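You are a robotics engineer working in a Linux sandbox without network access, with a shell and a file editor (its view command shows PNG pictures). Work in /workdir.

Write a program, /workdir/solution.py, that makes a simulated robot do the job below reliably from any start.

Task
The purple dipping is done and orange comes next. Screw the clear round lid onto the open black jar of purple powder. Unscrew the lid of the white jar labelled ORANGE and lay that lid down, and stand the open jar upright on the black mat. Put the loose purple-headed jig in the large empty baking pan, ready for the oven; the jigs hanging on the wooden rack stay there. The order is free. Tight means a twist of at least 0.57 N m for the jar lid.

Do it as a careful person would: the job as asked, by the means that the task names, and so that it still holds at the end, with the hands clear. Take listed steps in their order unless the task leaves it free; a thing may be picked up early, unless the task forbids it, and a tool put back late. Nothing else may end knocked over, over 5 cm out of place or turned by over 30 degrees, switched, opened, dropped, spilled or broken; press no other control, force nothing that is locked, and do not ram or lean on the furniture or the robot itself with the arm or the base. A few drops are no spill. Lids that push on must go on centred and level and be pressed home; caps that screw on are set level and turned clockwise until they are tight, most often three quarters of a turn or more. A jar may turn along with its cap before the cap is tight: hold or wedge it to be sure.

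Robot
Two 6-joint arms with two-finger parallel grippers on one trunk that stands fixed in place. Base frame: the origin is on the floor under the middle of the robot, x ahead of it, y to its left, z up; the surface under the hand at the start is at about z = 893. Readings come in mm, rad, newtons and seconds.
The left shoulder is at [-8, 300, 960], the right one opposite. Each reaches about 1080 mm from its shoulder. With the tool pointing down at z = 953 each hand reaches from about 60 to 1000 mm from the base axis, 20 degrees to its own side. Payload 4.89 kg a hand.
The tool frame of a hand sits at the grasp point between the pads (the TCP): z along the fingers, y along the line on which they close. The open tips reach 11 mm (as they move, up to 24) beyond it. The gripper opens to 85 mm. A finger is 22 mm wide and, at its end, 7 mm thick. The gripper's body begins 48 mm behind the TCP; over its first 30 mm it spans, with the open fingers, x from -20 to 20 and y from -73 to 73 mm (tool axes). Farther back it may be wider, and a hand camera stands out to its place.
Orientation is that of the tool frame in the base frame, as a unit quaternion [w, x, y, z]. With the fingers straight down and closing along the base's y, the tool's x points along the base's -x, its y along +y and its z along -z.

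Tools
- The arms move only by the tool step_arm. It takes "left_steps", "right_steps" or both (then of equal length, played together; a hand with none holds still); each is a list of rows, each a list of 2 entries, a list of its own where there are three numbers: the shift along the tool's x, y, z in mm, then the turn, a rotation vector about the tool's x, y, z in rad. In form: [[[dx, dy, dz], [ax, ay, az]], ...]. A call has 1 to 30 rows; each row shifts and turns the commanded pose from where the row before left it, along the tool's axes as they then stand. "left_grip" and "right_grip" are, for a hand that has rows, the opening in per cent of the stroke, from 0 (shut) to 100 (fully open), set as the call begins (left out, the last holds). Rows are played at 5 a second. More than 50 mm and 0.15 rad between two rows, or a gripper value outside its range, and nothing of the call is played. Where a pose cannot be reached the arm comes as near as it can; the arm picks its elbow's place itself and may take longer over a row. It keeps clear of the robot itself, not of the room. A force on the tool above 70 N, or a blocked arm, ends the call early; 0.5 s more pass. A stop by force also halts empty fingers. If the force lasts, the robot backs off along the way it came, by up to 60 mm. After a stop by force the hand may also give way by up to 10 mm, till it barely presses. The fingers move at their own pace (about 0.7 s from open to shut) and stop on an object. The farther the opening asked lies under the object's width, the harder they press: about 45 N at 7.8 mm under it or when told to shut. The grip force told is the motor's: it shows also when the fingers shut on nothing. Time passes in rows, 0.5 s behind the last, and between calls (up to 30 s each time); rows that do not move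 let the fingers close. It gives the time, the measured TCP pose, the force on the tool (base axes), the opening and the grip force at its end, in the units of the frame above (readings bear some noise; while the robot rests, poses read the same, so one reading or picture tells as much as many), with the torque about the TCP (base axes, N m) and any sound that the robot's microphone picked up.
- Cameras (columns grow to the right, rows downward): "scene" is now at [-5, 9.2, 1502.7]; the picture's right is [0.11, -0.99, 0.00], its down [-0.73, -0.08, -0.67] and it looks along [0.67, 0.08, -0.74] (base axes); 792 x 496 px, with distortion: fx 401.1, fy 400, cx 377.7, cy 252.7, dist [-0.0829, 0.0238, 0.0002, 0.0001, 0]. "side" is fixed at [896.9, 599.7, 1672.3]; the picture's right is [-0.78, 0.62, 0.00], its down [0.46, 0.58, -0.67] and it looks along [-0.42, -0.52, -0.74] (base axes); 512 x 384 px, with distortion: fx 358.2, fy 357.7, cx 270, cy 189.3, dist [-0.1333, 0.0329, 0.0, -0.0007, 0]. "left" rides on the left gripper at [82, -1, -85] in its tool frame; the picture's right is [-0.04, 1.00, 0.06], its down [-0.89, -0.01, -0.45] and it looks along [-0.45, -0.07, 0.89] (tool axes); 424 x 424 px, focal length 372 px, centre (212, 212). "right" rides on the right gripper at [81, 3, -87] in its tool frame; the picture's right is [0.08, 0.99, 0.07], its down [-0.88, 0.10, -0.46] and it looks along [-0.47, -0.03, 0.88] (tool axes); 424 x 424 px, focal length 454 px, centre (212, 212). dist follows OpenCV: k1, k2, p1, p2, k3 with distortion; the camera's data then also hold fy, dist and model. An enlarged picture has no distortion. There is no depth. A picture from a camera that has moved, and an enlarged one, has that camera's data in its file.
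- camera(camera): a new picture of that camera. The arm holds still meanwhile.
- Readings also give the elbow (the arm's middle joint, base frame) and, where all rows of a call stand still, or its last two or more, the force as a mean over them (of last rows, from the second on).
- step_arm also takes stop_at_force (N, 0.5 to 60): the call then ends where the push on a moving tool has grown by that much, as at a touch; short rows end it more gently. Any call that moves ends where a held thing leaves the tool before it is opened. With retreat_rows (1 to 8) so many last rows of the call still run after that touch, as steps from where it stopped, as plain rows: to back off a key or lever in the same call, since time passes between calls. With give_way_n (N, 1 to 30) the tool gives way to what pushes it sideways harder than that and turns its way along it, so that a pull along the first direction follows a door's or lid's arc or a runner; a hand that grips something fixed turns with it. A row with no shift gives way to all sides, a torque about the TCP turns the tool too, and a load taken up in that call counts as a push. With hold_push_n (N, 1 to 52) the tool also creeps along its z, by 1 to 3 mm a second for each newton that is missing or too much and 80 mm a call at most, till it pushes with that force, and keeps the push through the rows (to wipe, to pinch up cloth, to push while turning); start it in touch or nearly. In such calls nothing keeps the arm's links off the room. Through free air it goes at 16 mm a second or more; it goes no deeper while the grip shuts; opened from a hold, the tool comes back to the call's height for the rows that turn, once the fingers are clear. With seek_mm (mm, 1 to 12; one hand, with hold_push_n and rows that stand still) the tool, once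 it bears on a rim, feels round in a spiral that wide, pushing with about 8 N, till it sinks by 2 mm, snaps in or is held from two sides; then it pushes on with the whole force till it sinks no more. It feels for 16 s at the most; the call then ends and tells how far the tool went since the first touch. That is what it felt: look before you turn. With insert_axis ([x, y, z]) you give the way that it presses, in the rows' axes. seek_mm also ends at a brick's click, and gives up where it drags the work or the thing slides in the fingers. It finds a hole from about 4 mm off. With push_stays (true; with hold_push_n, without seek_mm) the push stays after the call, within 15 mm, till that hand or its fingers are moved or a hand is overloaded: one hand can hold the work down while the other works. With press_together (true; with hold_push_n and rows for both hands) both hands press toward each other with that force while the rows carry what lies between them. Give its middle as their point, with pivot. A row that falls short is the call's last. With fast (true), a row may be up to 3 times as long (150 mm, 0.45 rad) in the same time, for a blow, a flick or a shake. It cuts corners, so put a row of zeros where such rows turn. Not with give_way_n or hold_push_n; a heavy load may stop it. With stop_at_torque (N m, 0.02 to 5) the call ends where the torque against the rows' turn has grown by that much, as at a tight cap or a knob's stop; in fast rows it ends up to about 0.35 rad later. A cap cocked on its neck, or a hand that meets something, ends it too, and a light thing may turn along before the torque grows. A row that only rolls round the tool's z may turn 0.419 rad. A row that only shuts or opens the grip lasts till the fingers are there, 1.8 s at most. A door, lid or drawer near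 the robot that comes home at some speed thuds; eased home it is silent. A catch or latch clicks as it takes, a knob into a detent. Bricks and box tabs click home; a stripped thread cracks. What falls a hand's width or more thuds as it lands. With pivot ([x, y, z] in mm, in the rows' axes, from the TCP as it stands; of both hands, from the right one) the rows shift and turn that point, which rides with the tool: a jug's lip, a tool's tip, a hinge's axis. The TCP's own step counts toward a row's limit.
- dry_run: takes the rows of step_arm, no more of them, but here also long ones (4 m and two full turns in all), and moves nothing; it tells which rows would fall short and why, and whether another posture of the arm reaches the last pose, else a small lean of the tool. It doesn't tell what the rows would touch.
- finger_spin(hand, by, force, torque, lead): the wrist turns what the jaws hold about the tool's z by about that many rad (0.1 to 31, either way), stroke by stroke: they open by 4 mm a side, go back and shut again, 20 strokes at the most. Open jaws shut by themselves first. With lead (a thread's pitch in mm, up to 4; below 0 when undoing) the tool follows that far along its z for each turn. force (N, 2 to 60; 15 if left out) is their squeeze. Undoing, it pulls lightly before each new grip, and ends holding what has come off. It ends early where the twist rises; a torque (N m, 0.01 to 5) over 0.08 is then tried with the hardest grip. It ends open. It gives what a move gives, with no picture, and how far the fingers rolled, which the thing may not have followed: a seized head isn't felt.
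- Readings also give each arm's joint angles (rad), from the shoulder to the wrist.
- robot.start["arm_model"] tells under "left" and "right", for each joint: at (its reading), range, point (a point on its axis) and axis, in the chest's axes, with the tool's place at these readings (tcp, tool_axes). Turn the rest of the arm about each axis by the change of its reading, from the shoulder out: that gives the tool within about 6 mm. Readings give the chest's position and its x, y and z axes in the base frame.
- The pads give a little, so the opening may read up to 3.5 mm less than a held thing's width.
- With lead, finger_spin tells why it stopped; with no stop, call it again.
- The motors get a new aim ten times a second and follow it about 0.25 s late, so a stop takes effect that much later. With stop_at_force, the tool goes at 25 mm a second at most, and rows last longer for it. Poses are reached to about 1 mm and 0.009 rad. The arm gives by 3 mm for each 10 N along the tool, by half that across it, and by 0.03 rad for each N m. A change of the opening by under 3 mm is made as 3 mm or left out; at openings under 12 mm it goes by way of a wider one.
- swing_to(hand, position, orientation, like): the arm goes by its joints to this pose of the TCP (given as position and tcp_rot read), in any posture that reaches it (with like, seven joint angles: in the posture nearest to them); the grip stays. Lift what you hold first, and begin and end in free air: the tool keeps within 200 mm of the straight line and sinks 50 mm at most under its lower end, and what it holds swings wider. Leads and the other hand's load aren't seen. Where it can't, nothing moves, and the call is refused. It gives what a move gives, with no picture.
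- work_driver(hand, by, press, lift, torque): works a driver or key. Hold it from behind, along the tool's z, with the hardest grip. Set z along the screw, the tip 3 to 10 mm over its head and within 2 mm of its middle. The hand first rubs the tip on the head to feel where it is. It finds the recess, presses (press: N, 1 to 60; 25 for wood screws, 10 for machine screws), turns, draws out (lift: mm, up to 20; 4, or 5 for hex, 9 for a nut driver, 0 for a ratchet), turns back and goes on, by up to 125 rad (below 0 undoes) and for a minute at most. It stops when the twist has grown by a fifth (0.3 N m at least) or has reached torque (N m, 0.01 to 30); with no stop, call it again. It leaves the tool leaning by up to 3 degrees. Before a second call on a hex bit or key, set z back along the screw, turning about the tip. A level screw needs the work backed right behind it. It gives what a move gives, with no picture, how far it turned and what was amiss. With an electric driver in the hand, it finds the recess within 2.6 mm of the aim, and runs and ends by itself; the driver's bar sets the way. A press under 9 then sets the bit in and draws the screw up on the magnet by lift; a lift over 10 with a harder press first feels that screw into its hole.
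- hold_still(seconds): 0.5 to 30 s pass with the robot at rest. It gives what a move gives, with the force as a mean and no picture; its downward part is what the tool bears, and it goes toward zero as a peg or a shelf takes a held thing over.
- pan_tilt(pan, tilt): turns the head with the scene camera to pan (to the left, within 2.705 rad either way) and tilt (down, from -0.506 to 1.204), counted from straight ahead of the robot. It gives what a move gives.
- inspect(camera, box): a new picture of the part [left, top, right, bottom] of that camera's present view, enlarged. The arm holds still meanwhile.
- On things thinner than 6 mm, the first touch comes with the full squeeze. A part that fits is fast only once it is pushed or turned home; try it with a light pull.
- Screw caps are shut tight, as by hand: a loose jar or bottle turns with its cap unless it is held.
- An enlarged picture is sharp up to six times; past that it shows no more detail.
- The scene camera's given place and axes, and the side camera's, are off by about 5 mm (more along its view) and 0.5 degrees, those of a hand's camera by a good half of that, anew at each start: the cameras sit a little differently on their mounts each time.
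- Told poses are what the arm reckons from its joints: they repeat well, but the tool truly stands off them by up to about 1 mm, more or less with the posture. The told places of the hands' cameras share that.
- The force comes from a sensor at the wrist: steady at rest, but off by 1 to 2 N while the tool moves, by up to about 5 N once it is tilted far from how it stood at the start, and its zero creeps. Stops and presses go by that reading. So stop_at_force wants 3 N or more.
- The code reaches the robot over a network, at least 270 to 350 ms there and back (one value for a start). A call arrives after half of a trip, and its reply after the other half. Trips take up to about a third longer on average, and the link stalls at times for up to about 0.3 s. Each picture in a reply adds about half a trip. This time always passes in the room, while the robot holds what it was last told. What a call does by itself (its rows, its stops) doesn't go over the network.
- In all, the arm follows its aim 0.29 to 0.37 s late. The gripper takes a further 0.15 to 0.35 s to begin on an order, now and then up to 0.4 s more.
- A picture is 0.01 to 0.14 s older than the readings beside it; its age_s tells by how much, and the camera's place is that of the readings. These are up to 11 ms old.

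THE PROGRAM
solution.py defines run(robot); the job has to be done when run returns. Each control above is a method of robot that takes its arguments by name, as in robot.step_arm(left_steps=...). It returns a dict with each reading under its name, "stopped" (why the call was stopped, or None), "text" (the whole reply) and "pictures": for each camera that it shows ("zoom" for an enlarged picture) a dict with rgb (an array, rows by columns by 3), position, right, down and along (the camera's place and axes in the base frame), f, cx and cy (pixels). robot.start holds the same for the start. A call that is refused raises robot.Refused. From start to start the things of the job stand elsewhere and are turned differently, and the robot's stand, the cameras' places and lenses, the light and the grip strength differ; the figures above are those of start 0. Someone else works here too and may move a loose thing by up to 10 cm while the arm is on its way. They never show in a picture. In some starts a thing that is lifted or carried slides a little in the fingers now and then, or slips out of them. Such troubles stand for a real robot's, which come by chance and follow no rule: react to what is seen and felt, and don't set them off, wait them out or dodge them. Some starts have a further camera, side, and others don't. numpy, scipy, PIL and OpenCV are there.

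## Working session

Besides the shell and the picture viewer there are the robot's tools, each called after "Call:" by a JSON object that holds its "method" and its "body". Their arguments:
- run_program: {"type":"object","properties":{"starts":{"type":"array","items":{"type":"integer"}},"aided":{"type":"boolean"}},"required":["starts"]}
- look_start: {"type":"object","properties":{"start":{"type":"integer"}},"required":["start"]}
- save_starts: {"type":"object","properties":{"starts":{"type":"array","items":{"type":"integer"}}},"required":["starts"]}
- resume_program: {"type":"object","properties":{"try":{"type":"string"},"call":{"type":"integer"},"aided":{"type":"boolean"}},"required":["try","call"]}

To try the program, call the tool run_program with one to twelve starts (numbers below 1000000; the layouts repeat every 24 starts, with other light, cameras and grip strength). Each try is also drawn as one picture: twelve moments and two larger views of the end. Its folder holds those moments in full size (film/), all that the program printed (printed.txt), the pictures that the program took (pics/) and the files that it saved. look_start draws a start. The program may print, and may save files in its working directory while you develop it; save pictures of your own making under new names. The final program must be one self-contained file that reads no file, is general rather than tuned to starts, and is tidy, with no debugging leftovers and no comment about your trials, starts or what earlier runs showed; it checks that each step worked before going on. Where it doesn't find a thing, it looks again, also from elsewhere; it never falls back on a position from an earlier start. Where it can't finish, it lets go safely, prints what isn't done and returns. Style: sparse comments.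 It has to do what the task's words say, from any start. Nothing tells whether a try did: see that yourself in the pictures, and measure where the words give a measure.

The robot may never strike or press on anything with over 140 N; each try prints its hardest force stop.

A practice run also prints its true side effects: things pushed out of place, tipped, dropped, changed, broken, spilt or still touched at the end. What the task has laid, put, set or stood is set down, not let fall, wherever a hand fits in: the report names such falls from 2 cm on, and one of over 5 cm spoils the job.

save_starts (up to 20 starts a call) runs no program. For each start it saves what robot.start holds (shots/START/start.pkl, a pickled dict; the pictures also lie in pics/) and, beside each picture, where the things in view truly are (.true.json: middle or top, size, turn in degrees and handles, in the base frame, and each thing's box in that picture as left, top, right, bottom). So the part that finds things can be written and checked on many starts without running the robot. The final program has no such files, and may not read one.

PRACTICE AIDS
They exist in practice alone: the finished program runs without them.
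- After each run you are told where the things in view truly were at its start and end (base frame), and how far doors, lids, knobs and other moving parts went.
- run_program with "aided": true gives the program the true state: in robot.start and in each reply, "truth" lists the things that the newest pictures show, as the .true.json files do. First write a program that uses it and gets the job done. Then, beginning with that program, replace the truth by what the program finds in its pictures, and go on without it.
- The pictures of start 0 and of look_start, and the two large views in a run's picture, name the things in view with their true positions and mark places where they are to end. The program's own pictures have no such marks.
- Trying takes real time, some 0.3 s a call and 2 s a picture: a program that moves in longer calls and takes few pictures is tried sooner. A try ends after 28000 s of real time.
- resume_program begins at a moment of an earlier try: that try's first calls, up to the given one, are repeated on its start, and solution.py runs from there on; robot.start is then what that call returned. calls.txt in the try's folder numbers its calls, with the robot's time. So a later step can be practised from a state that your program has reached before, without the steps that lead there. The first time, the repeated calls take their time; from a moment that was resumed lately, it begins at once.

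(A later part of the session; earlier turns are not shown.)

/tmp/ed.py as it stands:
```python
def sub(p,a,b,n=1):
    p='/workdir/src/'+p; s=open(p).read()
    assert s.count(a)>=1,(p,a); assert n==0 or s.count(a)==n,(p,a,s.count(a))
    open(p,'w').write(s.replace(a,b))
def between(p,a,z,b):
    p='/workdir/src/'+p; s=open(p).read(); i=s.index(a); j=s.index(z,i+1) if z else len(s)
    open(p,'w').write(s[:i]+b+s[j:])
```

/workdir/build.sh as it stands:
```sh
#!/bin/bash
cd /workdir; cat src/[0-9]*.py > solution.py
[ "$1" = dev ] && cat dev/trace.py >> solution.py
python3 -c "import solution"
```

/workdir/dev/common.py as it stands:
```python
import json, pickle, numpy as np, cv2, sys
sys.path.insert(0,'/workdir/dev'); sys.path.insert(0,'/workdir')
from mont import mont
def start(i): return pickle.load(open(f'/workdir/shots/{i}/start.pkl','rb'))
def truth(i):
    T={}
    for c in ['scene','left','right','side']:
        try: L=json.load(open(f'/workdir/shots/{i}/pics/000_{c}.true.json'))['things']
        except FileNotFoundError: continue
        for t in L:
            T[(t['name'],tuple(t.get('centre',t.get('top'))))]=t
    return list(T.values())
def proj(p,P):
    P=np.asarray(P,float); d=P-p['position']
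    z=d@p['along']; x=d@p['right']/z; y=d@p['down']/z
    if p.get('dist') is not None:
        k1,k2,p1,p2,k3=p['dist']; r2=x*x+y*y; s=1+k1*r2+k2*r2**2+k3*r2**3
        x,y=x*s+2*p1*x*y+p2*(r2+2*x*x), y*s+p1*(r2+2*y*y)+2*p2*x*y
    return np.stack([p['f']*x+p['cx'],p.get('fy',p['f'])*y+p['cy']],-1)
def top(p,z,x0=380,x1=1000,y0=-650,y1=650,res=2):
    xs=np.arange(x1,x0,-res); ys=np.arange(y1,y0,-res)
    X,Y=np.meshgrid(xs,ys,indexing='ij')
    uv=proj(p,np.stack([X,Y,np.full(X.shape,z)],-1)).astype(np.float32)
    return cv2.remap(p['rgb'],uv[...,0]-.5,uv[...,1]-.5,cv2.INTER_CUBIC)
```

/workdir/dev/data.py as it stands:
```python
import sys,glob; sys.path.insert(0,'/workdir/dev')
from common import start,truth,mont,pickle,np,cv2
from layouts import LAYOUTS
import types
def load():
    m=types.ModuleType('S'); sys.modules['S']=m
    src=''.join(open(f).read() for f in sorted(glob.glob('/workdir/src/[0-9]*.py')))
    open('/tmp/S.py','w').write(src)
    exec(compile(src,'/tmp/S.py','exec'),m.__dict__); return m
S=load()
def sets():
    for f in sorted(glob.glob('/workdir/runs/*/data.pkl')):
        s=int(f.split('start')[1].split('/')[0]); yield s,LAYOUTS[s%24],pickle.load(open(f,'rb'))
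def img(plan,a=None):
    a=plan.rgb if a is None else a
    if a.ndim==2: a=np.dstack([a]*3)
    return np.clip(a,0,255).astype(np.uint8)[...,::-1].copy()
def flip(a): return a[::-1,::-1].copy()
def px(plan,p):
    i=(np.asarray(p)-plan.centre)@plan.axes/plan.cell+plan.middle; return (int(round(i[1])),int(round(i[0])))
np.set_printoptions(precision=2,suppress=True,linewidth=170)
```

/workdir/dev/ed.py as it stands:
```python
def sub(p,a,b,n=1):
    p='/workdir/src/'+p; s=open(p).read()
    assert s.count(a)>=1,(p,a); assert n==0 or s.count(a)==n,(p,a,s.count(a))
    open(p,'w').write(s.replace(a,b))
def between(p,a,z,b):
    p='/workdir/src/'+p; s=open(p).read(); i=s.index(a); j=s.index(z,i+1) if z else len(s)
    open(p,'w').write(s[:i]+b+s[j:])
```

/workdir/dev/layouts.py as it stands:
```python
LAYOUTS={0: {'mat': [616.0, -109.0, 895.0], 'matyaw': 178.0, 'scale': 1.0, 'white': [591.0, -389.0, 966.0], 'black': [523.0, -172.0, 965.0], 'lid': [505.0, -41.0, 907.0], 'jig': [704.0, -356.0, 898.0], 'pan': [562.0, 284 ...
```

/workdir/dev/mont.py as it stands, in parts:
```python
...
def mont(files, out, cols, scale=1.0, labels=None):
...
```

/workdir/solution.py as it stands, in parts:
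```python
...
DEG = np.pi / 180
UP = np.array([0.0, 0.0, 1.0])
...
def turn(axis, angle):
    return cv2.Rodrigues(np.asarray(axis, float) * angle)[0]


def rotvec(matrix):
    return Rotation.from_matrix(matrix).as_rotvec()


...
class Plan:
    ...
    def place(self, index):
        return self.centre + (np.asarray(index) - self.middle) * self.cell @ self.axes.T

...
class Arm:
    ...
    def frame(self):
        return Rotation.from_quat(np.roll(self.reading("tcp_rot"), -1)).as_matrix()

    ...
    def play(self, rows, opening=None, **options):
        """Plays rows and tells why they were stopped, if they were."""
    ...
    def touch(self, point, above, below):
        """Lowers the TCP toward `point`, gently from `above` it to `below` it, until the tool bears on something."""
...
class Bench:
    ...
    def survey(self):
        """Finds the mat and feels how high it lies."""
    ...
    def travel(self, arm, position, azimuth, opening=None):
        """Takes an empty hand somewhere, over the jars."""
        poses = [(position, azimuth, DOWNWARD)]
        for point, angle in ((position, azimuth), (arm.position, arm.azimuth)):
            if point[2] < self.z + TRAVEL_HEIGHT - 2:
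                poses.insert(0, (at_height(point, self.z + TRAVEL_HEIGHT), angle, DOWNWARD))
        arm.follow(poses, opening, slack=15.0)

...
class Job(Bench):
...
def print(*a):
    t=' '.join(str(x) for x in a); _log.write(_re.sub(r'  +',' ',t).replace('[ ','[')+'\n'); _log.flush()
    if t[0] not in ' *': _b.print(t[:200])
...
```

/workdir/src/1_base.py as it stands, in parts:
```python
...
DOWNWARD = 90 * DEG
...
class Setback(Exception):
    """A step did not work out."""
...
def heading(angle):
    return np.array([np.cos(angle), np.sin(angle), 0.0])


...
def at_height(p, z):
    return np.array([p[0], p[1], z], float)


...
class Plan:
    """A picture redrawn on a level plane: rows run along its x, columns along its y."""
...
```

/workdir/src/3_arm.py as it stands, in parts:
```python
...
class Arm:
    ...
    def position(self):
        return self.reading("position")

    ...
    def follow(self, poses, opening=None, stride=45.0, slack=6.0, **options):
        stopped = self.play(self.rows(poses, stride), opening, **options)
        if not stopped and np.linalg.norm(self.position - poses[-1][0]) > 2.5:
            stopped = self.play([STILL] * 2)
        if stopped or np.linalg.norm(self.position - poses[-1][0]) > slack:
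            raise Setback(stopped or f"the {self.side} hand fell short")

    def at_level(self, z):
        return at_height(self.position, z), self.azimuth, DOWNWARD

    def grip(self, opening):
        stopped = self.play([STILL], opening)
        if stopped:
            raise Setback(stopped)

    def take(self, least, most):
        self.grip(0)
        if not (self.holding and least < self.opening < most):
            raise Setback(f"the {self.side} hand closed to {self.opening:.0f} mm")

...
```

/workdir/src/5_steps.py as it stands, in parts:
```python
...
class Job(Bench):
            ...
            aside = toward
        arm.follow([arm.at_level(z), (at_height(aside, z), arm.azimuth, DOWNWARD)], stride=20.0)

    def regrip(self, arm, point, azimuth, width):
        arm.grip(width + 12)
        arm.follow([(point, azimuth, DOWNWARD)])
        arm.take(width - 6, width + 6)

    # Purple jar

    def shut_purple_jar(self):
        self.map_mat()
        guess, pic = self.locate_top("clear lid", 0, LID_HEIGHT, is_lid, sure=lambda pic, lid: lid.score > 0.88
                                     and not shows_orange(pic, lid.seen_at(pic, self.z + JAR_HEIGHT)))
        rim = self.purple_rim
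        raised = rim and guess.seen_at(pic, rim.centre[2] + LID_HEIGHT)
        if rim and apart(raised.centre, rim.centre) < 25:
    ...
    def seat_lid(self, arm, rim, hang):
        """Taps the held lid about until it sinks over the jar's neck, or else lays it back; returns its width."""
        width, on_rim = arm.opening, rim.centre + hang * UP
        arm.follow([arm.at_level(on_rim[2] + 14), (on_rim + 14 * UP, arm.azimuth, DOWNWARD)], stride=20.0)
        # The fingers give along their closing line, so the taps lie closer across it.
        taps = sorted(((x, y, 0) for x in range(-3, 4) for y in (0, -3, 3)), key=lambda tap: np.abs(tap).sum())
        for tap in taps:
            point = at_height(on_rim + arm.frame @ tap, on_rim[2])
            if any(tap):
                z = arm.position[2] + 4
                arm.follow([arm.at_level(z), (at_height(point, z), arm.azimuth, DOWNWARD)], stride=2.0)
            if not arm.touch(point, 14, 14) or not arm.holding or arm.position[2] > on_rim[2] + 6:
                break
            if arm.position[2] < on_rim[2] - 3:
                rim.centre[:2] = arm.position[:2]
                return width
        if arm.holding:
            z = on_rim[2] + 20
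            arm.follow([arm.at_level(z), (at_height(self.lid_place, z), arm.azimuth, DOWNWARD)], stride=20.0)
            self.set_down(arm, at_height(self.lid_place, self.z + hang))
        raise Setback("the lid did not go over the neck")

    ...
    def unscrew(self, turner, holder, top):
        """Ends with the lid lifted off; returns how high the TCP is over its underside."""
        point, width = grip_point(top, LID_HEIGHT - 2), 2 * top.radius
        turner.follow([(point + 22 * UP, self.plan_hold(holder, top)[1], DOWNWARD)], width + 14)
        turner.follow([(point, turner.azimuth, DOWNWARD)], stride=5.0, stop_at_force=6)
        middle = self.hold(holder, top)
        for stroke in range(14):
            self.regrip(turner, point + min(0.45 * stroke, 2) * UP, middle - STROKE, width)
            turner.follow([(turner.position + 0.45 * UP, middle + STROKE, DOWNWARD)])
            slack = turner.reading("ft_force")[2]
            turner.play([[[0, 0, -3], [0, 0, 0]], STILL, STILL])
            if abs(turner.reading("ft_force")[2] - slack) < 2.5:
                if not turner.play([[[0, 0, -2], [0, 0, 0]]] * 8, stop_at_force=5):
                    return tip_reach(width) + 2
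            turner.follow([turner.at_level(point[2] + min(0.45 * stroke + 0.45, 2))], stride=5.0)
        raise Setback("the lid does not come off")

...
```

```bash
cd /workdir && grep -B9 -A8 Setback runs/013_start123/trace.txt | cut -c1-160; for s in 120 121 122 123 124 125 126 127 128 129 130 132; do echo -n "$s taps $(grep -c 'touch<seat_lid' runs/013_start$s/trace.txt) strokes $(grep -c ' screw_on<' runs/013_start$s/trace.txt) undo $(grep -c 'take<regrip' runs/013_start$s/trace.txt); "; done; grep -h '>>' runs/013*/trace.txt | sed 's/[0-9.-]\+/N/g' | sort | uniq -c | cut -c1-220
```

```text
 427.4 r regrip<unscrew<open_orange_jar [629.2 -19.4 966.7] az 236 gap 77.6/0 F [0. -0.8 0. ] Tz 0.03 
 429.8 r grip<take<regrip [626.3 -17.3 968.8] az 236 gap 66.1/82 F [-7.4 5.2 4.3] Tz 0.00 
 432.2 r unscrew<open_orange_jar [625.5 -17. 969.4] az 292 gap 66.1/82 F [-12.2 4.4 4.7] Tz -0.03 
 433.8 r unscrew<open_orange_jar [625.9 -17.3 969.7] az 292 gap 66.1/82 F [-10.5 5.1 -0.9] Tz 0.01 
 435.0 r unscrew<open_orange_jar [625.6 -17.2 969.2] az 292 gap 66.1/82 F [-11.2 5.6 6.9] Tz -0.02 
 436.4 r unscrew<open_orange_jar [625.7 -17.2 969.2] az 292 gap 66.1/82 F [-11.1 5. 7.4] Tz -0.01 
 439.6 r grip<regrip<unscrew [623.6 -16.5 969.3] az 292 gap 78.4/0 F [0.8 -1.2 0.6] Tz 0.00 
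 442.0 r regrip<unscrew<open_orange_jar [629.7 -20.4 962.6] az 236 gap 78.4/0 F [0.2 -0.6 0.4] Tz 0.02 
 443.4 r regrip<unscrew<open_orange_jar [629.7 -20.4 962.7] az 236 gap 78.4/0 F [0.2 -0.4 0.3] Tz 0.02 
Setback in open_orange_jar: the right hand fell short
 447.0 r park<let_go<clear_hands [329.3 -429.4 1158.7] az 180 gap 85.1/0 F [1.1 -1.2 -0.3] Tz 0.02 
 448.4 r park<let_go<clear_hands [329.6 -429.8 1158.8] az 180 gap 85.1/0 F [1. -1.3 0. ] Tz 0.02 
 450.2 l grip<let_go<clear_hands [624.9 -9.3 915.4] az 264 gap 85.1/0 F [2.3 3.6 2.5] Tz -0.24 
 452.1 l let_go<clear_hands [631.8 54.5 944.9] az 264 gap 85.1/0 F [2.2 3.1 1.8] Tz -0.24 
 456.4 l park<let_go<clear_hands [329.1 477.9 1162.4] az 180 gap 85.1/0 F [-1. -0.1 0.6] Tz 0.01 
 457.7 l park<let_go<clear_hands [329.4 478. 1162.3] az 180 gap 85.1/0 F [-1.1 -0.6 0.6] Tz 0.00 
 469.6 r travel<views<locate [460.7 -147.2 1162.2] az 180 gap 85.1/0 F [-0.2 0.2 0.2] Tz 0.03 
 472.2 r travel<views<locate [559.7 -147.8 1161. ] az 180 gap 85.1/0 F [-0.2 -0.8 -0.1] Tz 0.03 
120 taps 1 strokes 6 undo 11; 121 taps 2 strokes 6 undo 11; 122 taps 2 strokes 6 undo 11; 123 taps 2 strokes 6 undo 18; 124 taps 1 strokes 6 undo 11; 125 taps 2 strokes 6 undo 12; 126 taps 23 strokes 6 undo 13; 127 taps 2 strokes 6 undo 12; 128 taps 1 strokes 6 undo 11; 129 taps 1 strokes 6 undo 11; 130 taps 22 strokes 7 undo 13; 132 taps 1 strokes 6 undo 11;       1  >> stopped in row N (left hand): the torque grew by the amount asked; the commanded pose is now the measured one
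     12  >> stopped in row N (right hand): the torque grew by the amount asked; the commanded pose is now the measured one
```

```bash
cd /workdir && awk '/Setback/{exit} {print}' runs/013_start123/trace.txt | grep -A200 'set_down<move_or' | cut -c1-140 | head -70; for s in 126 130; do sed -n '/Setback/,$p' runs/013_start$s/trace.txt | grep 'measure\|feel D\|pick_up [0-9]\|take<pick_up\|touch<seat' | head -7 | cut -c1-140; done
```

```text
 256.1 r touch<set_down<move_orange_jar [624.2 -15.7 964.9] az 180 gap 65.5/80 F [0.7 -1.7 0.1] Tz 0.02 
 258.6 r touch<set_down<move_orange_jar [624.7 -16. 958.4] az 180 gap 65.5/81 F [0.8 -2.2 1.1] Tz 0.04 STOP
 260.4 r grip<set_down<move_orange_jar [624.8 -16. 958.4] az 180 gap 80.1/0 F [0.7 -1.4 0.4] Tz 0.03 
 264.0 r travel<sight<approach_jar [623.4 -15.5 1022.4] az 264 gap 84.8/0 F [0.2 -0.2 -0.4] Tz 0.00 
* sight Disc[624.3 -16. 952.1] r33.4 s1.00 
 266.5 r feel<approach_jar<move_orange_jar [624.2 -15.5 997.6] az 264 gap 30.0/0 F [0.2 -1.2 0.6] Tz 0.03 
 267.9 r touch<feel<approach_jar [623.8 -16. 990.3] az 264 gap 30.0/0 F [0.7 -1.4 0.8] Tz 0.04 
 271.0 r touch<feel<approach_jar [624.4 -16.3 978.7] az 264 gap 30.0/0 F [0.9 -1. 0.9] Tz 0.03 STOP
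 272.2 r feel<approach_jar<move_orange_jar [624. -16.1 986.7] az 264 gap 30.0/0 F [0.5 -1.1 0.4] Tz 0.02 
* feel Disc[624.3 -16. 954.8] r33.4 s1.00 
 274.2 r travel<sight<approach_jar [624.1 -16.2 1025.1] az 264 gap 85.1/0 F [0.8 -0.9 -0.5] Tz 0.02 
* sight Disc[624.3 -17. 954.8] r32.9 s1.00 
 276.7 r unscrew<open_orange_jar [624.3 -17.1 984.8] az 264 gap 80.4/0 F [0. -1.9 0.5] Tz 0.03 
 278.7 r unscrew<open_orange_jar [624.7 -16.8 963.6] az 264 gap 80.4/0 F [0.2 -0.5 0. ] Tz 0.04 
* plan_hold 20.11 4.61 
 283.3 l hold<unscrew<open_orange_jar [631.2 53.7 944.8] az 264 gap 85.1/0 F [2.8 3.7 2.2] Tz -0.31 
 287.1 l hold<unscrew<open_orange_jar [625.3 -9.4 914.9] az 264 gap 85.1/0 F [2.6 3.7 1.9] Tz -0.28 
 289.6 l grip<take<hold [625.3 -9. 915.2] az 264 gap 57.1/82 F [2.9 3.7 2.1] Tz -0.31 
 291.4 r grip<regrip<unscrew [624.7 -16.9 963.6] az 264 gap 77.3/0 F [0.9 -0.7 0.6] Tz 0.00 
 293.2 r regrip<unscrew<open_orange_jar [624.7 -16.9 963.6] az 236 gap 77.3/0 F [0.8 -1.5 0.3] Tz 0.02 
 295.6 r grip<take<regrip [624.3 -16.5 964.1] az 236 gap 65.5/80 F [0.1 -1.3 3.1] Tz 0.03 
 298.1 r unscrew<open_orange_jar [624. -17. 964.7] az 292 gap 65.5/80 F [-0.2 -3.2 0.3] Tz -0.05 
 299.6 r unscrew<open_orange_jar [623.8 -17.5 965.5] az 292 gap 65.5/80 F [0.2 -2.3 -3.5] Tz -0.01 
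 300.8 r unscrew<open_orange_jar [624.2 -17. 965. ] az 292 gap 65.5/80 F [-0.5 -2.9 -2.6] Tz 0.01 
 302.6 r grip<regrip<unscrew [624.2 -17.1 965.6] az 292 gap 78.1/0 F [0.5 -1.3 0.4] Tz 0.02 
 305.0 r regrip<unscrew<open_orange_jar [624.5 -16.8 964.4] az 236 gap 78.1/0 F [0.4 -0.5 0.3] Tz 0.03 
 307.4 r grip<take<regrip [624.4 -16.7 964.7] az 236 gap 65.5/80 F [0.9 -0.3 0.3] Tz 0.03 
 309.8 r unscrew<open_orange_jar [623.8 -16.5 964.8] az 292 gap 65.5/80 F [-2.1 -1.5 0.6] Tz -0.06 
 311.4 r unscrew<open_orange_jar [623.9 -16.8 966. ] az 292 gap 65.5/80 F [-2.1 -1.4 -3.5] Tz -0.03 
 312.6 r unscrew<open_orange_jar [623.7 -16.4 965.3] az 292 gap 65.5/80 F [-1.5 -1.3 -2.5] Tz 0.02 
 314.2 r grip<regrip<unscrew [623.8 -16.6 966.4] az 292 gap 78.1/0 F [0. -0.5 -0.2] Tz 0.02 
 316.8 r regrip<unscrew<open_orange_jar [625.4 -17. 963.3] az 236 gap 78.1/0 F [0. -0.5 0.5] Tz 0.03 
 319.2 r grip<take<regrip [624.5 -17. 964.2] az 236 gap 66.1/80 F [0.2 1.7 -0.4] Tz 0.03 
 321.8 r unscrew<open_orange_jar [623.5 -16.7 964.6] az 292 gap 66.1/80 F [-3. 1.9 1.4] Tz -0.05 
 323.4 r unscrew<open_orange_jar [623.8 -16.7 965.5] az 292 gap 66.1/79 F [-1.6 0.4 -3.8] Tz -0.03 
 324.6 r unscrew<open_orange_jar [623.7 -17. 965.5] az 293 gap 66.1/80 F [-1.9 1.7 -4. ] Tz -0.04 
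 327.3 r grip<regrip<unscrew [623.5 -16.6 964.6] az 293 gap 78.4/0 F [0.6 -1.1 -0.1] Tz 0.01 
 329.9 r regrip<unscrew<open_orange_jar [625.6 -17.4 966.6] az 236 gap 78.4/0 F [0.7 -1. 0.3] Tz 0.02 
 332.3 r grip<take<regrip [625.1 -16.9 967.4] az 236 gap 66.1/80 F [-1.9 1.1 0.7] Tz 0.02 
 334.9 r unscrew<open_orange_jar [624. -16.7 967.9] az 292 gap 66.1/81 F [-4.5 1.6 1. ] Tz -0.05 
 336.5 r unscrew<open_orange_jar [623.8 -16.6 968.8] az 292 gap 66.1/81 F [-3.4 1.9 -3.2] Tz -0.03 
 337.7 r unscrew<open_orange_jar [624.3 -16.6 967.9] az 292 gap 66.1/81 F [-4.5 1.4 1.6] Tz -0.01 
 339.0 r unscrew<open_orange_jar [624.3 -16.6 967.9] az 292 gap 66.1/80 F [-4.7 1.4 1.7] Tz 0.00 
 341.7 r grip<regrip<unscrew [623.4 -16.5 967.9] az 292 gap 78.7/0 F [0.8 -1.5 0.2] Tz 0.02 
 344.1 r regrip<unscrew<open_orange_jar [626.3 -17.7 964. ] az 236 gap 78.7/0 F [1.1 -1.3 0.3] Tz 0.03 
 346.5 r grip<take<regrip [624.9 -16.9 965.1] az 236 gap 66.1/80 F [-3.3 0.7 2.6] Tz 0.02 
 348.9 r unscrew<open_orange_jar [624.6 -16.9 965.4] az 292 gap 66.1/80 F [-5.7 0.3 2.5] Tz 0.00 
 350.5 r unscrew<open_orange_jar [624.6 -16.9 966.8] az 292 gap 66.1/80 F [-4.4 1. -1.1] Tz 0.01 
 351.6 r unscrew<open_orange_jar [624.6 -16.9 966.7] az 292 gap 66.1/80 F [-4.4 1.3 0.5] Tz 0.00 
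 354.3 r grip<regrip<unscrew [623.7 -16.6 966.5] az 292 gap 78.4/0 F [0.5 -1.1 0. ] Tz 0.01 
 356.6 r regrip<unscrew<open_orange_jar [627.1 -18.1 965.5] az 236 gap 78.4/0 F [0.3 0.2 0.4] Tz 0.03 
 358.0 r regrip<unscrew<open_orange_jar [627.1 -18.1 965.5] az 236 gap 78.4/0 F [0.3 0.2 0.6] Tz 0.02 
 360.5 r grip<take<regrip [625.9 -16.8 966.5] az 236 gap 66.1/80 F [-5.5 1.8 2.7] Tz -0.01 
 362.9 r unscrew<open_orange_jar [624.9 -16.8 966.7] az 292 gap 66.1/79 F [-8.2 2.8 3.5] Tz -0.03 
 364.4 r unscrew<open_orange_jar [625. -17. 968.] az 292 gap 66.1/80 F [-5.8 2.6 -1.2] Tz -0.01 
 365.6 r unscrew<open_orange_jar [624.9 -16.6 966.7] az 292 gap 66.1/80 F [-7.4 2.3 2.1] Tz 0.01 
 368.1 r grip<regrip<unscrew [623.8 -16.3 966.9] az 292 gap 78.4/0 F [0.8 -0.1 -0.4] Tz 0.02 
 370.5 r regrip<unscrew<open_orange_jar [627.9 -19.3 965.3] az 236 gap 78.4/0 F [0.7 -1.1 0.5] Tz 0.03 
 371.9 r regrip<unscrew<open_orange_jar [627.9 -19.2 965.1] az 236 gap 78.4/0 F [1. -1.1 0.3] Tz 0.02 
 374.4 r grip<take<regrip [625.6 -17.8 967.1] az 236 gap 65.5/80 F [-5. 1. 6.1] Tz 0.01 
 376.8 r unscrew<open_orange_jar [625.1 -17.6 967.1] az 292 gap 65.5/81 F [-7.8 2.5 3.9] Tz -0.02 
 378.3 r unscrew<open_orange_jar [625.3 -17.9 967.4] az 292 gap 65.5/80 F [-7.3 1.8 0.1] Tz 0.01 
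 379.5 r unscrew<open_orange_jar [625.4 -17.5 967.1] az 292 gap 65.5/80 F [-7.4 0.8 3.6] Tz 0.02 
 382.0 r grip<regrip<unscrew [625.1 -17.1 967.2] az 292 gap 78.1/0 F [0.4 -1.4 -0.1] Tz 0.01 
 384.4 r regrip<unscrew<open_orange_jar [627.5 -19.1 964.5] az 236 gap 78.1/0 F [-0.3 -0.5 -0.2] Tz 0.01 
 385.8 r regrip<unscrew<open_orange_jar [627.5 -19.1 964.6] az 236 gap 78.1/0 F [-0.4 -0.5 -0.2] Tz 0.01 
 388.2 r grip<take<regrip [625.6 -17.3 965.8] az 236 gap 65.5/80 F [-4.9 0.9 3.2] Tz 0.00 
 390.6 r unscrew<open_orange_jar [624.6 -17.6 965.8] az 292 gap 65.5/80 F [-6.4 3.2 2.6] Tz 0.01 
 392.2 r unscrew<open_orange_jar [624.6 -17.4 966.7] az 292 gap 65.5/80 F [-4.6 1.9 -0.9] Tz 0.02 
 393.5 r unscrew<open_orange_jar [624.7 -17.4 966.6] az 292 gap 65.5/80 F [-5.5 2.3 0.4] Tz 0.01 
 227.2 r travel<sight<measure [594.6 159.4 887.3] az 135 gap 85.3/0 F [0.3 0.2 0.3] Tz 0.01 
 228.6 r travel<sight<measure [595.1 159.1 887.5] az 135 gap 85.3/0 F [0.9 -0.1 -0.3] Tz 0.01 
 234.9 r travel<sight<measure [595.4 161.8 889.2] az 315 gap 85.3/0 F [-0.2 -0.5 0. ] Tz 0.00 
* measure Disc[598.3 161. 820.6] r24.9 s0.00 
* feel Disc[598.3 161. 815.6] r24.9 s0.00 
 250.1 r travel<sight<measure [547.7 80.5 879.7] az 135 gap 85.3/0 F [0.4 0.1 0. ] Tz 0.02 
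 256.4 r travel<sight<measure [547.5 80.9 879.7] az 315 gap 85.3/0 F [0.1 0. 0.2] Tz 0.00 
 230.0 r travel<sight<measure [662.6 98.6 995. ] az 135 gap 85.0/0 F [0.4 0.9 -0.6] Tz 0.01 
 231.3 r travel<sight<measure [662.6 98.4 995.2] az 135 gap 85.0/0 F [0.5 0.5 -0.6] Tz 0.01 
 237.5 r travel<sight<measure [659.9 98.5 992.3] az 315 gap 85.0/0 F [-0.8 -0.1 -0.7] Tz 0.01 
* measure Disc[653.6 97.2 924. ] r31.0 s0.00 
* feel Disc[653.6 97.2 927.7] r31.0 s0.00 
 251.0 r travel<sight<measure [538. 1.5 982.7] az 135 gap 85.0/0 F [-0.5 0.2 -0.4] Tz -0.01 
 257.1 r travel<sight<measure [538.2 1.8 982.7] az 315 gap 85.0/0 F [-0.2 -0.4 0.6] Tz 0.01 
```

```bash
cd /workdir && for s in 0 6 7; do cut -c1-200 runs/012_start$s/printed.txt | head -40 | tr '\n' ';' | cut -c1-1500; echo; done; for s in 120 121 122 123 124 125 127 128 129 132; do echo $s $(grep 'feel D' runs/013_start$s/trace.txt | head -1 | cut -c8-36) $(grep 'touch<seat' runs/013_start$s/trace.txt | sed 's/.*jar //; s/gap.*//'); done
```

```text
x gap 65.3 [(-2.1, -0.0), (-2.1, -0.0), (-1.4, -0.2), (-1.1, -0.2), (-0.5, -6.2), (-0.3, -6.2), (0.6, -5.9), (0.7, -6.3), (0.8, -6.2), (1.3, -0.0), (1.6, -0.2), (1.8, -0.1), (2.2, -0.1)];y gap 65.3 [(-2.2, -6.2), (-1.8, -6.2), (-1.6, -6.1), (-1.3, -6.2), (-0.9, -6.1), (-0.6, -6.2), (-0.2, -6.1), (-0.0, -6.1), (1.1, -6.3), (1.5, -6.3), (1.6, -6.2), (1.8, -6.1), (2.5, -6.0)];

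x gap 57.1 [(-2.8, -0.2), (-1.6, -0.0), (-1.5, -0.3), (-1.1, -0.1), (-1.0, -0.0), (-0.9, -5.6), (0.2, -5.5), (0.2, -5.3), (0.6, -0.3), (1.1, -0.3), (1.6, -0.4), (1.7, -0.4), (2.7, -0.3)];y gap 57.1 [(-3.1, -5.7), (-2.0, -5.3), (-1.2, -5.5), (-1.1, -5.2), (-0.5, -5.6), (-0.1, -5.5), (0.1, -5.5), (0.6, -5.3), (0.9, -5.6), (1.1, -5.7), (2.3, -5.6), (2.6, -5.6), (3.0, -5.3)];

x gap 57.7 [(-2.4, -0.1), (-1.7, -0.2), (-1.6, -0.2), (-1.0, -5.4), (-0.7, -5.4), (-0.2, -5.4), (-0.1, -5.4), (0.2, -0.8), (0.6, -5.4), (0.9, -5.3), (1.5, -0.4), (1.8, -0.5), (2.2, -0.4)];y gap 57.7 [(-2.4, -5.4), (-2.2, -5.6), (-1.7, -5.8), (-1.4, -5.6), (-0.9, -5.5), (-0.5, -5.7), (-0.1, -5.5), (0.2, -5.3), (0.9, -5.6), (1.0, -5.6), (1.4, -5.7), (2.1, -5.5), (2.8, -5.3)];

120 Disc[522.7 -172.4 964.6] r30. [522.5 -172.9 977.7] az 170
121 Disc[499.6 -220.9 946.7] r29. [499.4 -221.5 965.3] az 210 [500.7 -220.6 960. ] az 210
122 Disc[578.9 -95.5 1019.4] r28. [578.8 -94.9 1053.7] az 190 [578.9 -94.9 1033.1] az 190
123 Disc[499.9 -148.1 951.6] r30. [500. -148.3 985. ] az 210 [500.2 -148. 965. ] az 210
124 Disc[620.1 225.2 1077.2] r29. [619.2 225.6 1090.2] az 200
125 Disc[541.9 -119.3 1058.4] r31 [542.7 -119.2 1076.1] az 200 [542.1 -119.1 1070.5] az 200
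127 Disc[551.1 -56.6 904. ] r26.0 [551.2 -56.3 938.8] az 200 [551.4 -56.8 919.1] az 200
128 Disc[598.9 175. 886.1] r26.3 [599.1 175.1 900.5] az 230
129 Disc[631.2 -65.4 918.3] r29.1 [631.7 -65.1 931.9] az 270
132 Disc[507.8 -28. 877.2] r26.7 [508. -28.4 892.7] az 220
```

```bash
cd /workdir && for s in 126 130; do grep -B4 Setback runs/013_start$s/trace.txt | cut -c1-140; sed -n '/Setback/,$p' runs/013_start$s/trace.txt | grep -v travel | grep 'measure\|feel D\|pick_up [0-9]\|take<pick_up\|touch<seat' | head -7 | cut -c1-140; done; ls runs/013_start126; sed -n '28,36p' runs/013_start126/calls.txt | cut -c1-200
```

```text
 201.7 r seat_lid<shut_purple_jar [547.8 81.1 857.5] az 200 gap 57.1/71 F [1.1 0.1 0.1] Tz 0.02 
 205.8 r touch<set_down<seat_lid [547.9 81.6 785.7] az 200 gap 57.1/72 F [0.3 -0.4 0.5] Tz 0.03 
 208.8 r touch<set_down<seat_lid [548.1 81.6 776. ] az 200 gap 57.1/71 F [0. -0.3 1.3] Tz 0.01 STOP
 210.4 r grip<set_down<seat_lid [548. 81.6 776. ] az 200 gap 72.1/0 F [0.3 -0.3 0.4] Tz 0.01 
Setback in shut_purple_jar: the lid did not go over the neck
* measure Disc[598.3 161. 820.6] r24.9 s0.00 
* feel Disc[598.3 161. 815.6] r24.9 s0.00 
* measure Disc[548.3 81.6 765.6] r28.6 s0.00 
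 272.2 r grip<take<pick_up [549. 81.5 776. ] az 200 gap 57.1/71 F [0.9 -0.4 -0.4] Tz 0.00 
* pick_up 21.40 
 278.6 r touch<seat_lid<shut_purple_jar [598.4 161.1 836.7] az 200 gap 57.1/71 F [0.6 0.3 1. ] Tz 0.02 STOP
 283.2 r touch<seat_lid<shut_purple_jar [599.3 161.3 831.7] az 200 gap 57.1/72 F [0.5 -0.1 1.7] Tz 0.02 STOP
 203.2 r seat_lid<shut_purple_jar [538.8 1.3 967. ] az 191 gap 64.8/74 F [-0.7 0.4 -0.7] Tz 0.01 
 207.6 r touch<set_down<seat_lid [538.9 1.4 887.2] az 191 gap 64.8/73 F [-0.7 -0.5 -0.1] Tz 0.00 
 210.5 r touch<set_down<seat_lid [539.1 1.6 877. ] az 191 gap 64.8/74 F [0.3 -0.2 0.3] Tz 0.02 STOP
 212.0 r grip<set_down<seat_lid [539.1 1.6 877. ] az 191 gap 79.4/0 F [0.7 -0.6 0.4] Tz 0.02 
Setback in shut_purple_jar: the lid did not go over the neck
* measure Disc[653.6 97.2 924. ] r31.0 s0.00 
* feel Disc[653.6 97.2 927.7] r31.0 s0.00 
* measure Disc[539.6 1.8 869. ] r33.7 s0.00 
 272.3 r grip<take<pick_up [539.4 2. 876.4] az 190 gap 64.8/74 F [0. 0.4 -0.7] Tz 0.00 
* pick_up 18.40 
 280.2 r touch<seat_lid<shut_purple_jar [653.7 97. 940.1] az 190 gap 64.8/74 F [0.3 0.1 0.9] Tz 0.02 STOP
 >> stopped in row 13 (right hand): the torque grew by the amount asked; the commanded pose is now the measured one
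calls.txt
film
film.png
pics
pics.pkl
printed.txt
solution.py
trace.txt
28 81.5 s camera
29 87.4 s step_arm
30 87.9 s camera
31 92.2 s step_arm
32 92.6 s camera
33 95.0 s step_arm
34 97.2 s step_arm
35 99.7 s step_arm
36 101.0 s step_arm
```

```bash
cd /workdir && ./build.sh && cat >> solution.py <<'E'

def run(robot):
    np.set_printoptions(precision=2, suppress=True)
    job = Job(robot); job.survey(); arm = job.right
    job.travel(arm, np.array([600,-30,job.z+140]), 200*DEG, 0)
    # reset by a stop
    p = job.mat_plan.place(np.unravel_index(job.room.argmax(), job.room.shape))
    job.travel(arm, p+50*UP, 200*DEG, 0)
    arm.touch(p+24*UP, 10, 10); print([l for l in job.readings['text'].split('\n') if 'stop' in l], job.readings['stopped'])
    aim, R = arm.position, arm.frame
    out=[]
    def go(d, n, rz=0, grip=None):
        nonlocal aim, R
        rows=[]
        for i in range(n):
            rows.append([(np.array(d,float)/n @ R).tolist(), [0,0,rz*DEG/n]]); R=R@turn(UP,rz*DEG/n)
        arm.play(rows, grip); aim = aim + d
        print(d, n, rz, grip, arm.position-aim, rotvec(arm.frame@R.T)/DEG)
    go([0,0,4],2); go([1,0,0],1); go([0,0,0],1); go([-2,0,0],1); go([0.5,0,0],1); go([0.5,0,0],1); go([0.3,0,0],1); go([0.3,0,0],1); go([0,0,4],2); go([0,0,-4],4)
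    go([0,0,100],4); go([0,0,0],2); go([0,0,0],7,56); go([0,0,0],7,-56); go([0,0,0],1,0,60); go([100,0,0],3); go([0,0,-10],5); go([0,0,-4],4); go([0,-200,0],5); go([0,0,4],4); go([0,0,-4],4); go([0,0,4],4); go([0,0,-4],4)
    go([-300,-200,100],10); go([0,0,0],2); go([0,0,1],2)
E
```

```text
(no output)
```

Call:
{"method": "run_program", "body": {"starts": [122]}}

```text
start 122: the program ran to its end; ended at 102 s after 45 calls; force stops 0; side effects: none; picture: runs/014_start122/film.png
truly, at the start (base frame, mm): powder paint jar middle [579.0, -95.0, 986.0], turned 154.0 degrees; powder paint jar middle [685.0, -306.0, 983.0], turned 175.0 degrees; black bench mat top [716.0, -21.0, 952.0], turned 179.0 degrees; freshly painted jig middle [797.0, -263.0, 954.0], turned 179.0 degrees; baking pan middle [608.0, 405.0, 958.0], turned 74.0 degrees; jar lid middle [607.0, 43.0, 958.0], turned 179.0 degrees; spare masking pin middle [624.0, -38.0, 953.0], turned -74.0 degrees; tweezers leg middle [621.0, -159.0, 957.0], turned to -0.0 degrees (shut 0.0, open 4.0)
truly, at the end (base frame, mm): powder paint jar middle [579.0, -95.0, 986.0], turned 154.0 degrees; powder paint jar middle [685.0, -306.0, 983.0], turned 175.0 degrees; black bench mat top [716.0, -21.0, 952.0], turned 179.0 degrees; freshly painted jig middle [797.0, -263.0, 954.0], turned 179.0 degrees; baking pan middle [608.0, 405.0, 958.0], turned 74.0 degrees; jar lid middle [685.0, -306.0, 1015.0], turned 175.0 degrees; tweezers leg middle [621.0, -159.0, 957.0], turned to -0.0 degrees (shut 0.0, open 4.0); long tweezers middle [633.0, -156.0, 957.0], turned -25.0 degrees; spare masking pin middle [652.0, -187.0, 953.0], turned -98.0 degrees; spare masking pin middle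 [642.0, -147.0, 953.0], turned -95.0 degrees; spare masking pin middle [624.0, -38.0, 953.0], turned -74.0 degrees
truly, parts that move: tweezers leg turns from 0 (shut) to 4 (open) degrees: -0 at the start, -0 to -0 on the way, -0 at the end; foam-lined jig box lid turns from 0 (shut) to 150 (open) degrees: -0 at the start, -0 to -0 on the way, -0 at the end; flat parts box lid turns from 0 (shut) to 150 (open) degrees: -0 at the start, -0 to -0 on the way, -0 at the end
[] None
[0, 0, 4] 2 0 None [-0.1 -0.1 -0.5] [0. 0. 0.]
[1, 0, 0] 1 0 None [-0.2 -0.2 -0.8] [-0.11 -0.02  0.  ]
[0, 0, 0] 1 0 None [-0.2 -0.2 -0.6] [0. 0. 0.]
[-2, 0, 0] 1 0 None [ 0.  -0.2 -0.6] [0. 0. 0.]
[0.5, 0, 0] 1 0 None [-0.6 -0.2 -0.9] [0. 0. 0.]
[0.5, 0, 0] 1 0 None [ 0.1 -0.1 -1. ] [-0.11 -0.02  0.  ]
[0.3, 0, 0] 1 0 None [-0.3 -0.1 -0.8] [0. 0. 0.]
[0.3, 0, 0] 1 0 None [ 0.7 -1.2 -0.9] [0. 0. 0.]
[0, 0, 4] 2 0 None [ 0.3 -1.  -0.5] [0. 0. 0.]
[0, 0, -4] 4 0 None [ 0.4 -1.1 -0.6] [0. 0. 0.]
[0, 0, 100] 4 0 None [ 0.3 -0.8 -0.3] [0. 0. 0.]
[0, 0, 0] 2 0 None [ 0.1 -0.9 -0.6] [0. 0. 0.]
[0, 0, 0] 7 56 None [-0.1 -0.9 -0.8] [ 0.27 -0.05 -0.29]
[0, 0, 0] 7 -56 None [-0.2 -0.8 -0.5] [-0.   -0.   -0.23]
[0, 0, 0] 1 0 60 [-0.2 -0.8 -0.5] [-0.02  0.11 -0.34]
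[100, 0, 0] 3 0 None [-64.3  -1.8  -1.3] [ 0.17 -0.32 -0.34]
[0, 0, -10] 5 0 None [-64.7  -1.9  -1.1] [ 0.04 -0.23 -0.34]
[0, 0, -4] 4 0 None [-64.6  -1.8  -0.9] [ 0.15 -0.21 -0.34]
[0, -200, 0] 5 0 None [-64.7  -2.5  -2.1] [ 0.26 -0.19 -0.34]
[0, 0, 4] 4 0 None [-64.8  -1.8  -1.6] [ 0.38 -0.17 -0.23]
[0, 0, -4] 4 0 None [-65.   -1.5  -1.3] [ 0.38 -0.17 -0.23]
[0, 0, 4] 4 0 None [-64.9  -1.6  -2.1] [ 0.38 -0.17 -0.23]
[0, 0, -4] 4 0 None [-64.9  -1.6  -1.6] [ 0.4  -0.28 -0.23]
[-300, -200, 100] 10 0 None [-66.4  -0.9  -4.5] [ 0.4  -0.28 -0.34]
[0, 0, 0] 2 0 None [-66.2  -0.8  -4.2] [ 0.24 -0.07 -0.23]
[0, 0, 1] 2 0 None [-66.   -1.8  -4.1] [ 0.38 -0.17 -0.34]
```

```bash
cd /workdir && cat > /tmp/e.py <<'E'
import sys; sys.path.insert(0,'/workdir/dev')
from ed import *
sub('3_arm.py','''    def at_level(''','''    def settle(self, position):
        """Takes up what a move through free air has left of the way."""
        for _ in range(2):
            if np.linalg.norm(self.position - position) > 1.0:
                self.follow([(position, self.azimuth, self.dip)], stride=2.0)

    def at_level(''')
between('5_steps.py','    def regrip(','    # Purple','''    def regrip(self, arm, point, azimuth, width):
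        arm.grip(width + 12)
        arm.follow([(arm.position, azimuth, DOWNWARD)])
        arm.settle(point)
        arm.take(width - 6, width + 6)

''')
between('5_steps.py','        # The fingers give along','        if arm.holding:\n            z = on_rim','''        # The fingers give along their closing line, so only the way across it is searched.
        across, offsets = heading(arm.azimuth), np.arange(-50, 51) * 0.1
        chance = 1 / (1 + offsets ** 2)
        for _ in range(14):
            point, z = on_rim + offsets[chance.argmax()] * across, min(arm.position[2] + 4, on_rim[2] + 14)
            arm.follow([arm.at_level(z), (at_height(point, z), arm.azimuth, DOWNWARD)], stride=2.0)
            if not arm.touch(point, 16, 14) or not arm.holding or arm.position[2] > on_rim[2] + 6:
                break
            if arm.position[2] < on_rim[2] - 3:
                return width
            chance *= np.clip(((offsets - (arm.position - on_rim) @ across) / 0.7) ** 2, 0.05, 1)
''')
between('5_steps.py','            turner.follow([turner.at_level(point[2] + min','        raise Setback("the lid does not come off")','''            turner.play([[[0, 0, 3], [0, 0, 0]]])
''')
E
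python3 /tmp/e.py; grep -A60 'locate baking' runs/013_start125/trace.txt | cut -c1-140 | grep -v 'park\|travel' | head -40; python3 - <<'E'
import sys; sys.path.insert(0,'/workdir/dev')
from data import *
ims=[];lab=[]
for s in (120,121,122,123,124,125,126,127,128,129,130,132):
    P=pickle.load(open(f'/workdir/runs/013_start{s}/pics.pkl','rb')); L=LAYOUTS[s%24]
    ims.append(flip(img(S.Plan(P[-1][2],np.array(L['pan'])-10*S.UP,70,.5)))); lab.append(str(s))
mont(ims,'/workdir/view/a.png',6,1,lab)
E
```

```text
* locate baking pan Rect[517.8 370.6 998.7] [290.6 204.5] 86 s0.71 pic 
* locate purple jig Jig[748.7 -288.8 990.7] 143 s0.35 pic 
 394.4 r move_jig<put_jig_in_pan [747.5 -290.1 1055.1] az 140 gap 36.5/0 F [0.2 -0.3 0.9] Tz 0.00 
 396.6 r pick_up<move_jig<put_jig_in_pan [746.6 -290.2 1035.2] az 140 gap 32.4/0 F [-0.2 -0.2 0.9] Tz -0.01 
 398.3 r touch<pick_up<move_jig [746.7 -291.2 1017.1] az 140 gap 32.4/0 F [0. -0.6 1.5] Tz 0.01 
 401.3 r touch<pick_up<move_jig [747.8 -290.8 1008.2] az 140 gap 32.4/0 F [0.2 -0.1 2. ] Tz 0.00 STOP
 402.4 r pick_up<move_jig<put_jig_in_pan [746.8 -289.5 1010.2] az 140 gap 32.4/0 F [0.5 -1. 0.7] Tz -0.01 
 404.1 r grip<take<pick_up [746.8 -289.4 1010.2] az 140 gap 18.5/80 F [0.1 -1.1 0.9] Tz -0.01 
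* pick_up 25.70 
 408.4 r carry<move_jig<put_jig_in_pan [604. 122. 1046.9] az 140 gap 18.5/80 F [0.2 -1. 1.6] Tz -0.01 
 410.3 r touch<set_down<move_jig [604. 121.8 1022.2] az 140 gap 18.5/80 F [0.3 0. 0.7] Tz 0.03 
 413.1 r touch<set_down<move_jig [603.9 121.9 1012.8] az 140 gap 18.5/80 F [0.2 -0.8 1. ] Tz 0.00 STOP
 414.6 r grip<set_down<move_jig [603.8 121.8 1012.8] az 140 gap 32.9/0 F [-0.4 -0.9 0.6] Tz 0.00 
* locate baking pan Rect[517.5 370.7 998.7] [290.6 204.8] 86 s0.72 pic 
* locate purple jig Jig[606.4 122.1 990.7] 151 s0.48 pic 
 441.2 l move_jig<put_jig_in_pan [603.2 118.6 1056.4] az 139 gap 36.5/0 F [0.4 0.9 -0.2] Tz 0.01 
 443.4 l pick_up<move_jig<put_jig_in_pan [604.4 116.9 1035. ] az 139 gap 32.4/0 F [0.2 0.7 -0.7] Tz 0.00 
 445.2 l touch<pick_up<move_jig [603.4 117.9 1017.2] az 139 gap 32.4/0 F [-0.2 0.4 -0.6] Tz 0.00 
 447.6 l touch<pick_up<move_jig [603.7 117. 1011. ] az 139 gap 32.4/0 F [0.1 0.8 0.1] Tz -0.01 STOP
 448.7 l pick_up<move_jig<put_jig_in_pan [603.7 117.1 1012.9] az 139 gap 32.4/0 F [0. 0.4 -0.8] Tz -0.01 
 450.5 l grip<take<pick_up [603.7 117. 1012.9] az 139 gap 14.9/80 F [0. 0.3 -0.8] Tz -0.01 
* pick_up 26.20 
 453.6 l carry<move_jig<put_jig_in_pan [534.1 356.6 1045.5] az 139 gap 14.9/80 F [0.4 0.3 -1.7] Tz 0.00 
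 455.6 l touch<set_down<move_jig [534.4 356.4 1023.5] az 139 gap 14.9/80 F [-0.1 0.7 -1.1] Tz 0.00 
 458.2 l touch<set_down<move_jig [534.1 356.4 1013.9] az 139 gap 14.9/80 F [-0.3 0.1 -0.4] Tz 0.00 STOP
 459.7 l grip<set_down<move_jig [534.2 356.4 1013.9] az 139 gap 28.8/0 F [-0.4 0.1 -0.7] Tz 0.01 
* locate baking pan Rect[517.6 370.8 998.7] [290.5 204.6] 86 s0.72 pic 
* locate purple jig Jig[536.3 364.2 990.7] 120 s0.55 pic 
```

View /workdir/view/a.png

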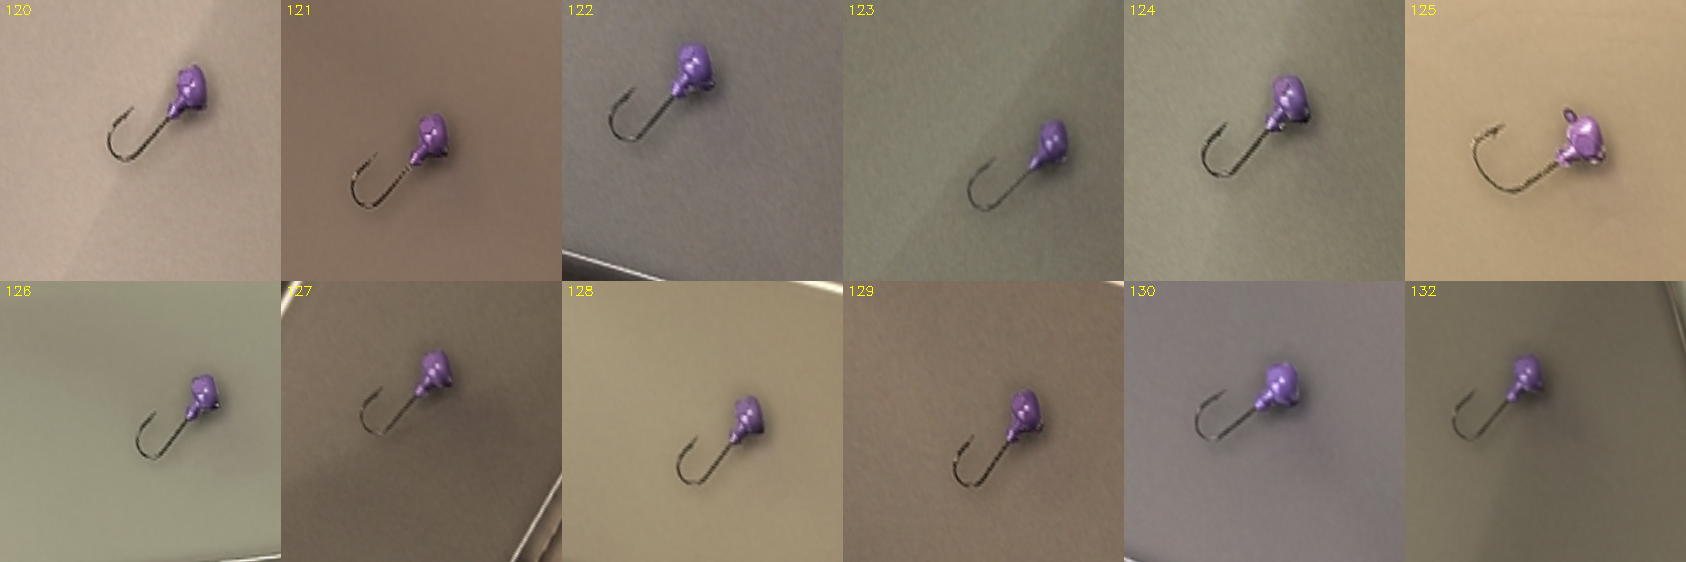

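View /workdir/runs/013_start125/film.png

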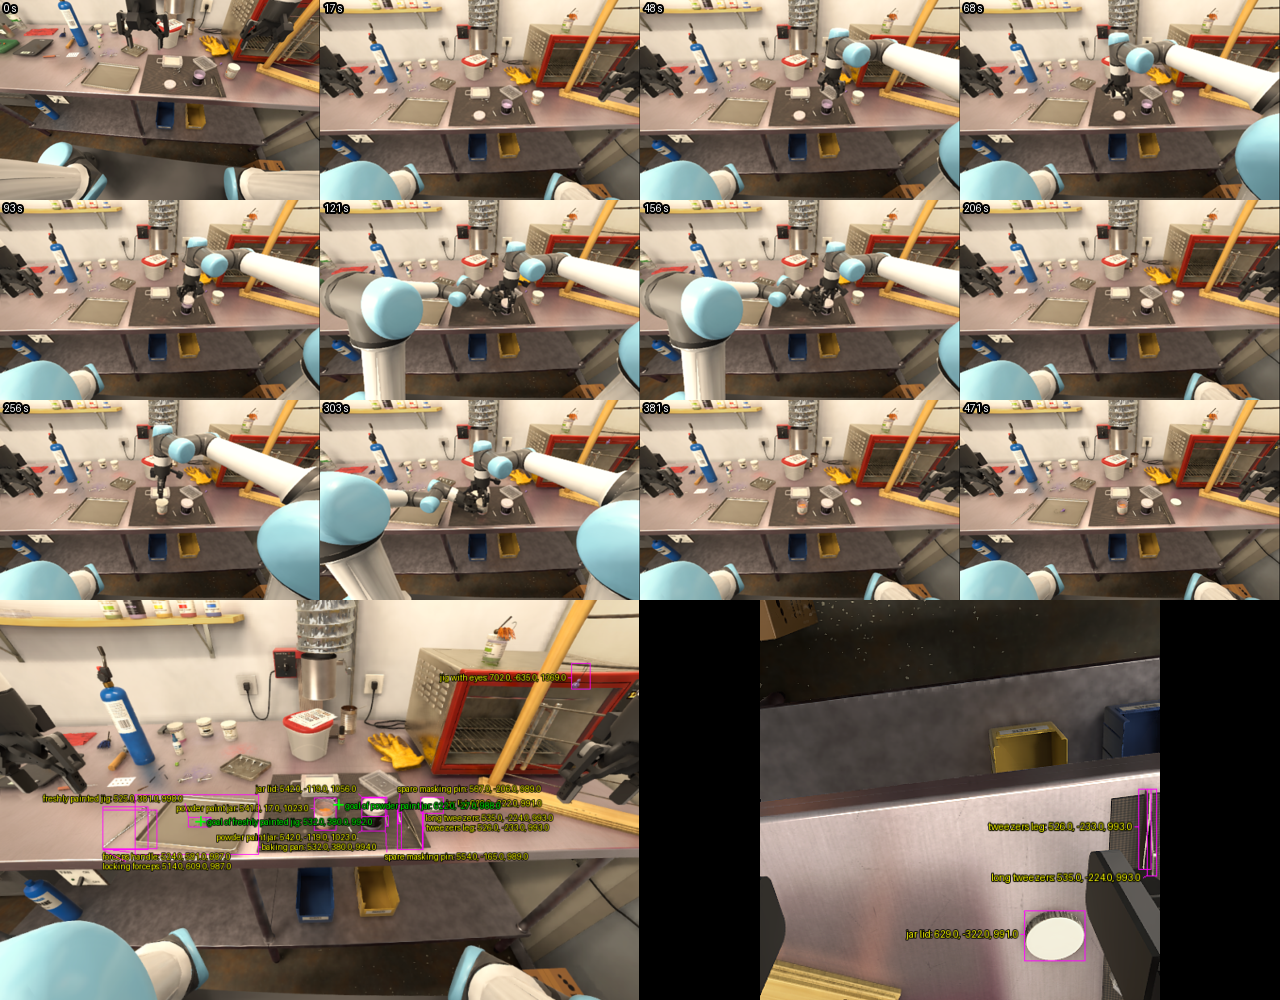

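```bash
cd /workdir
./build.sh dev; rm -f trace.txt
```

```text
(no output)
```

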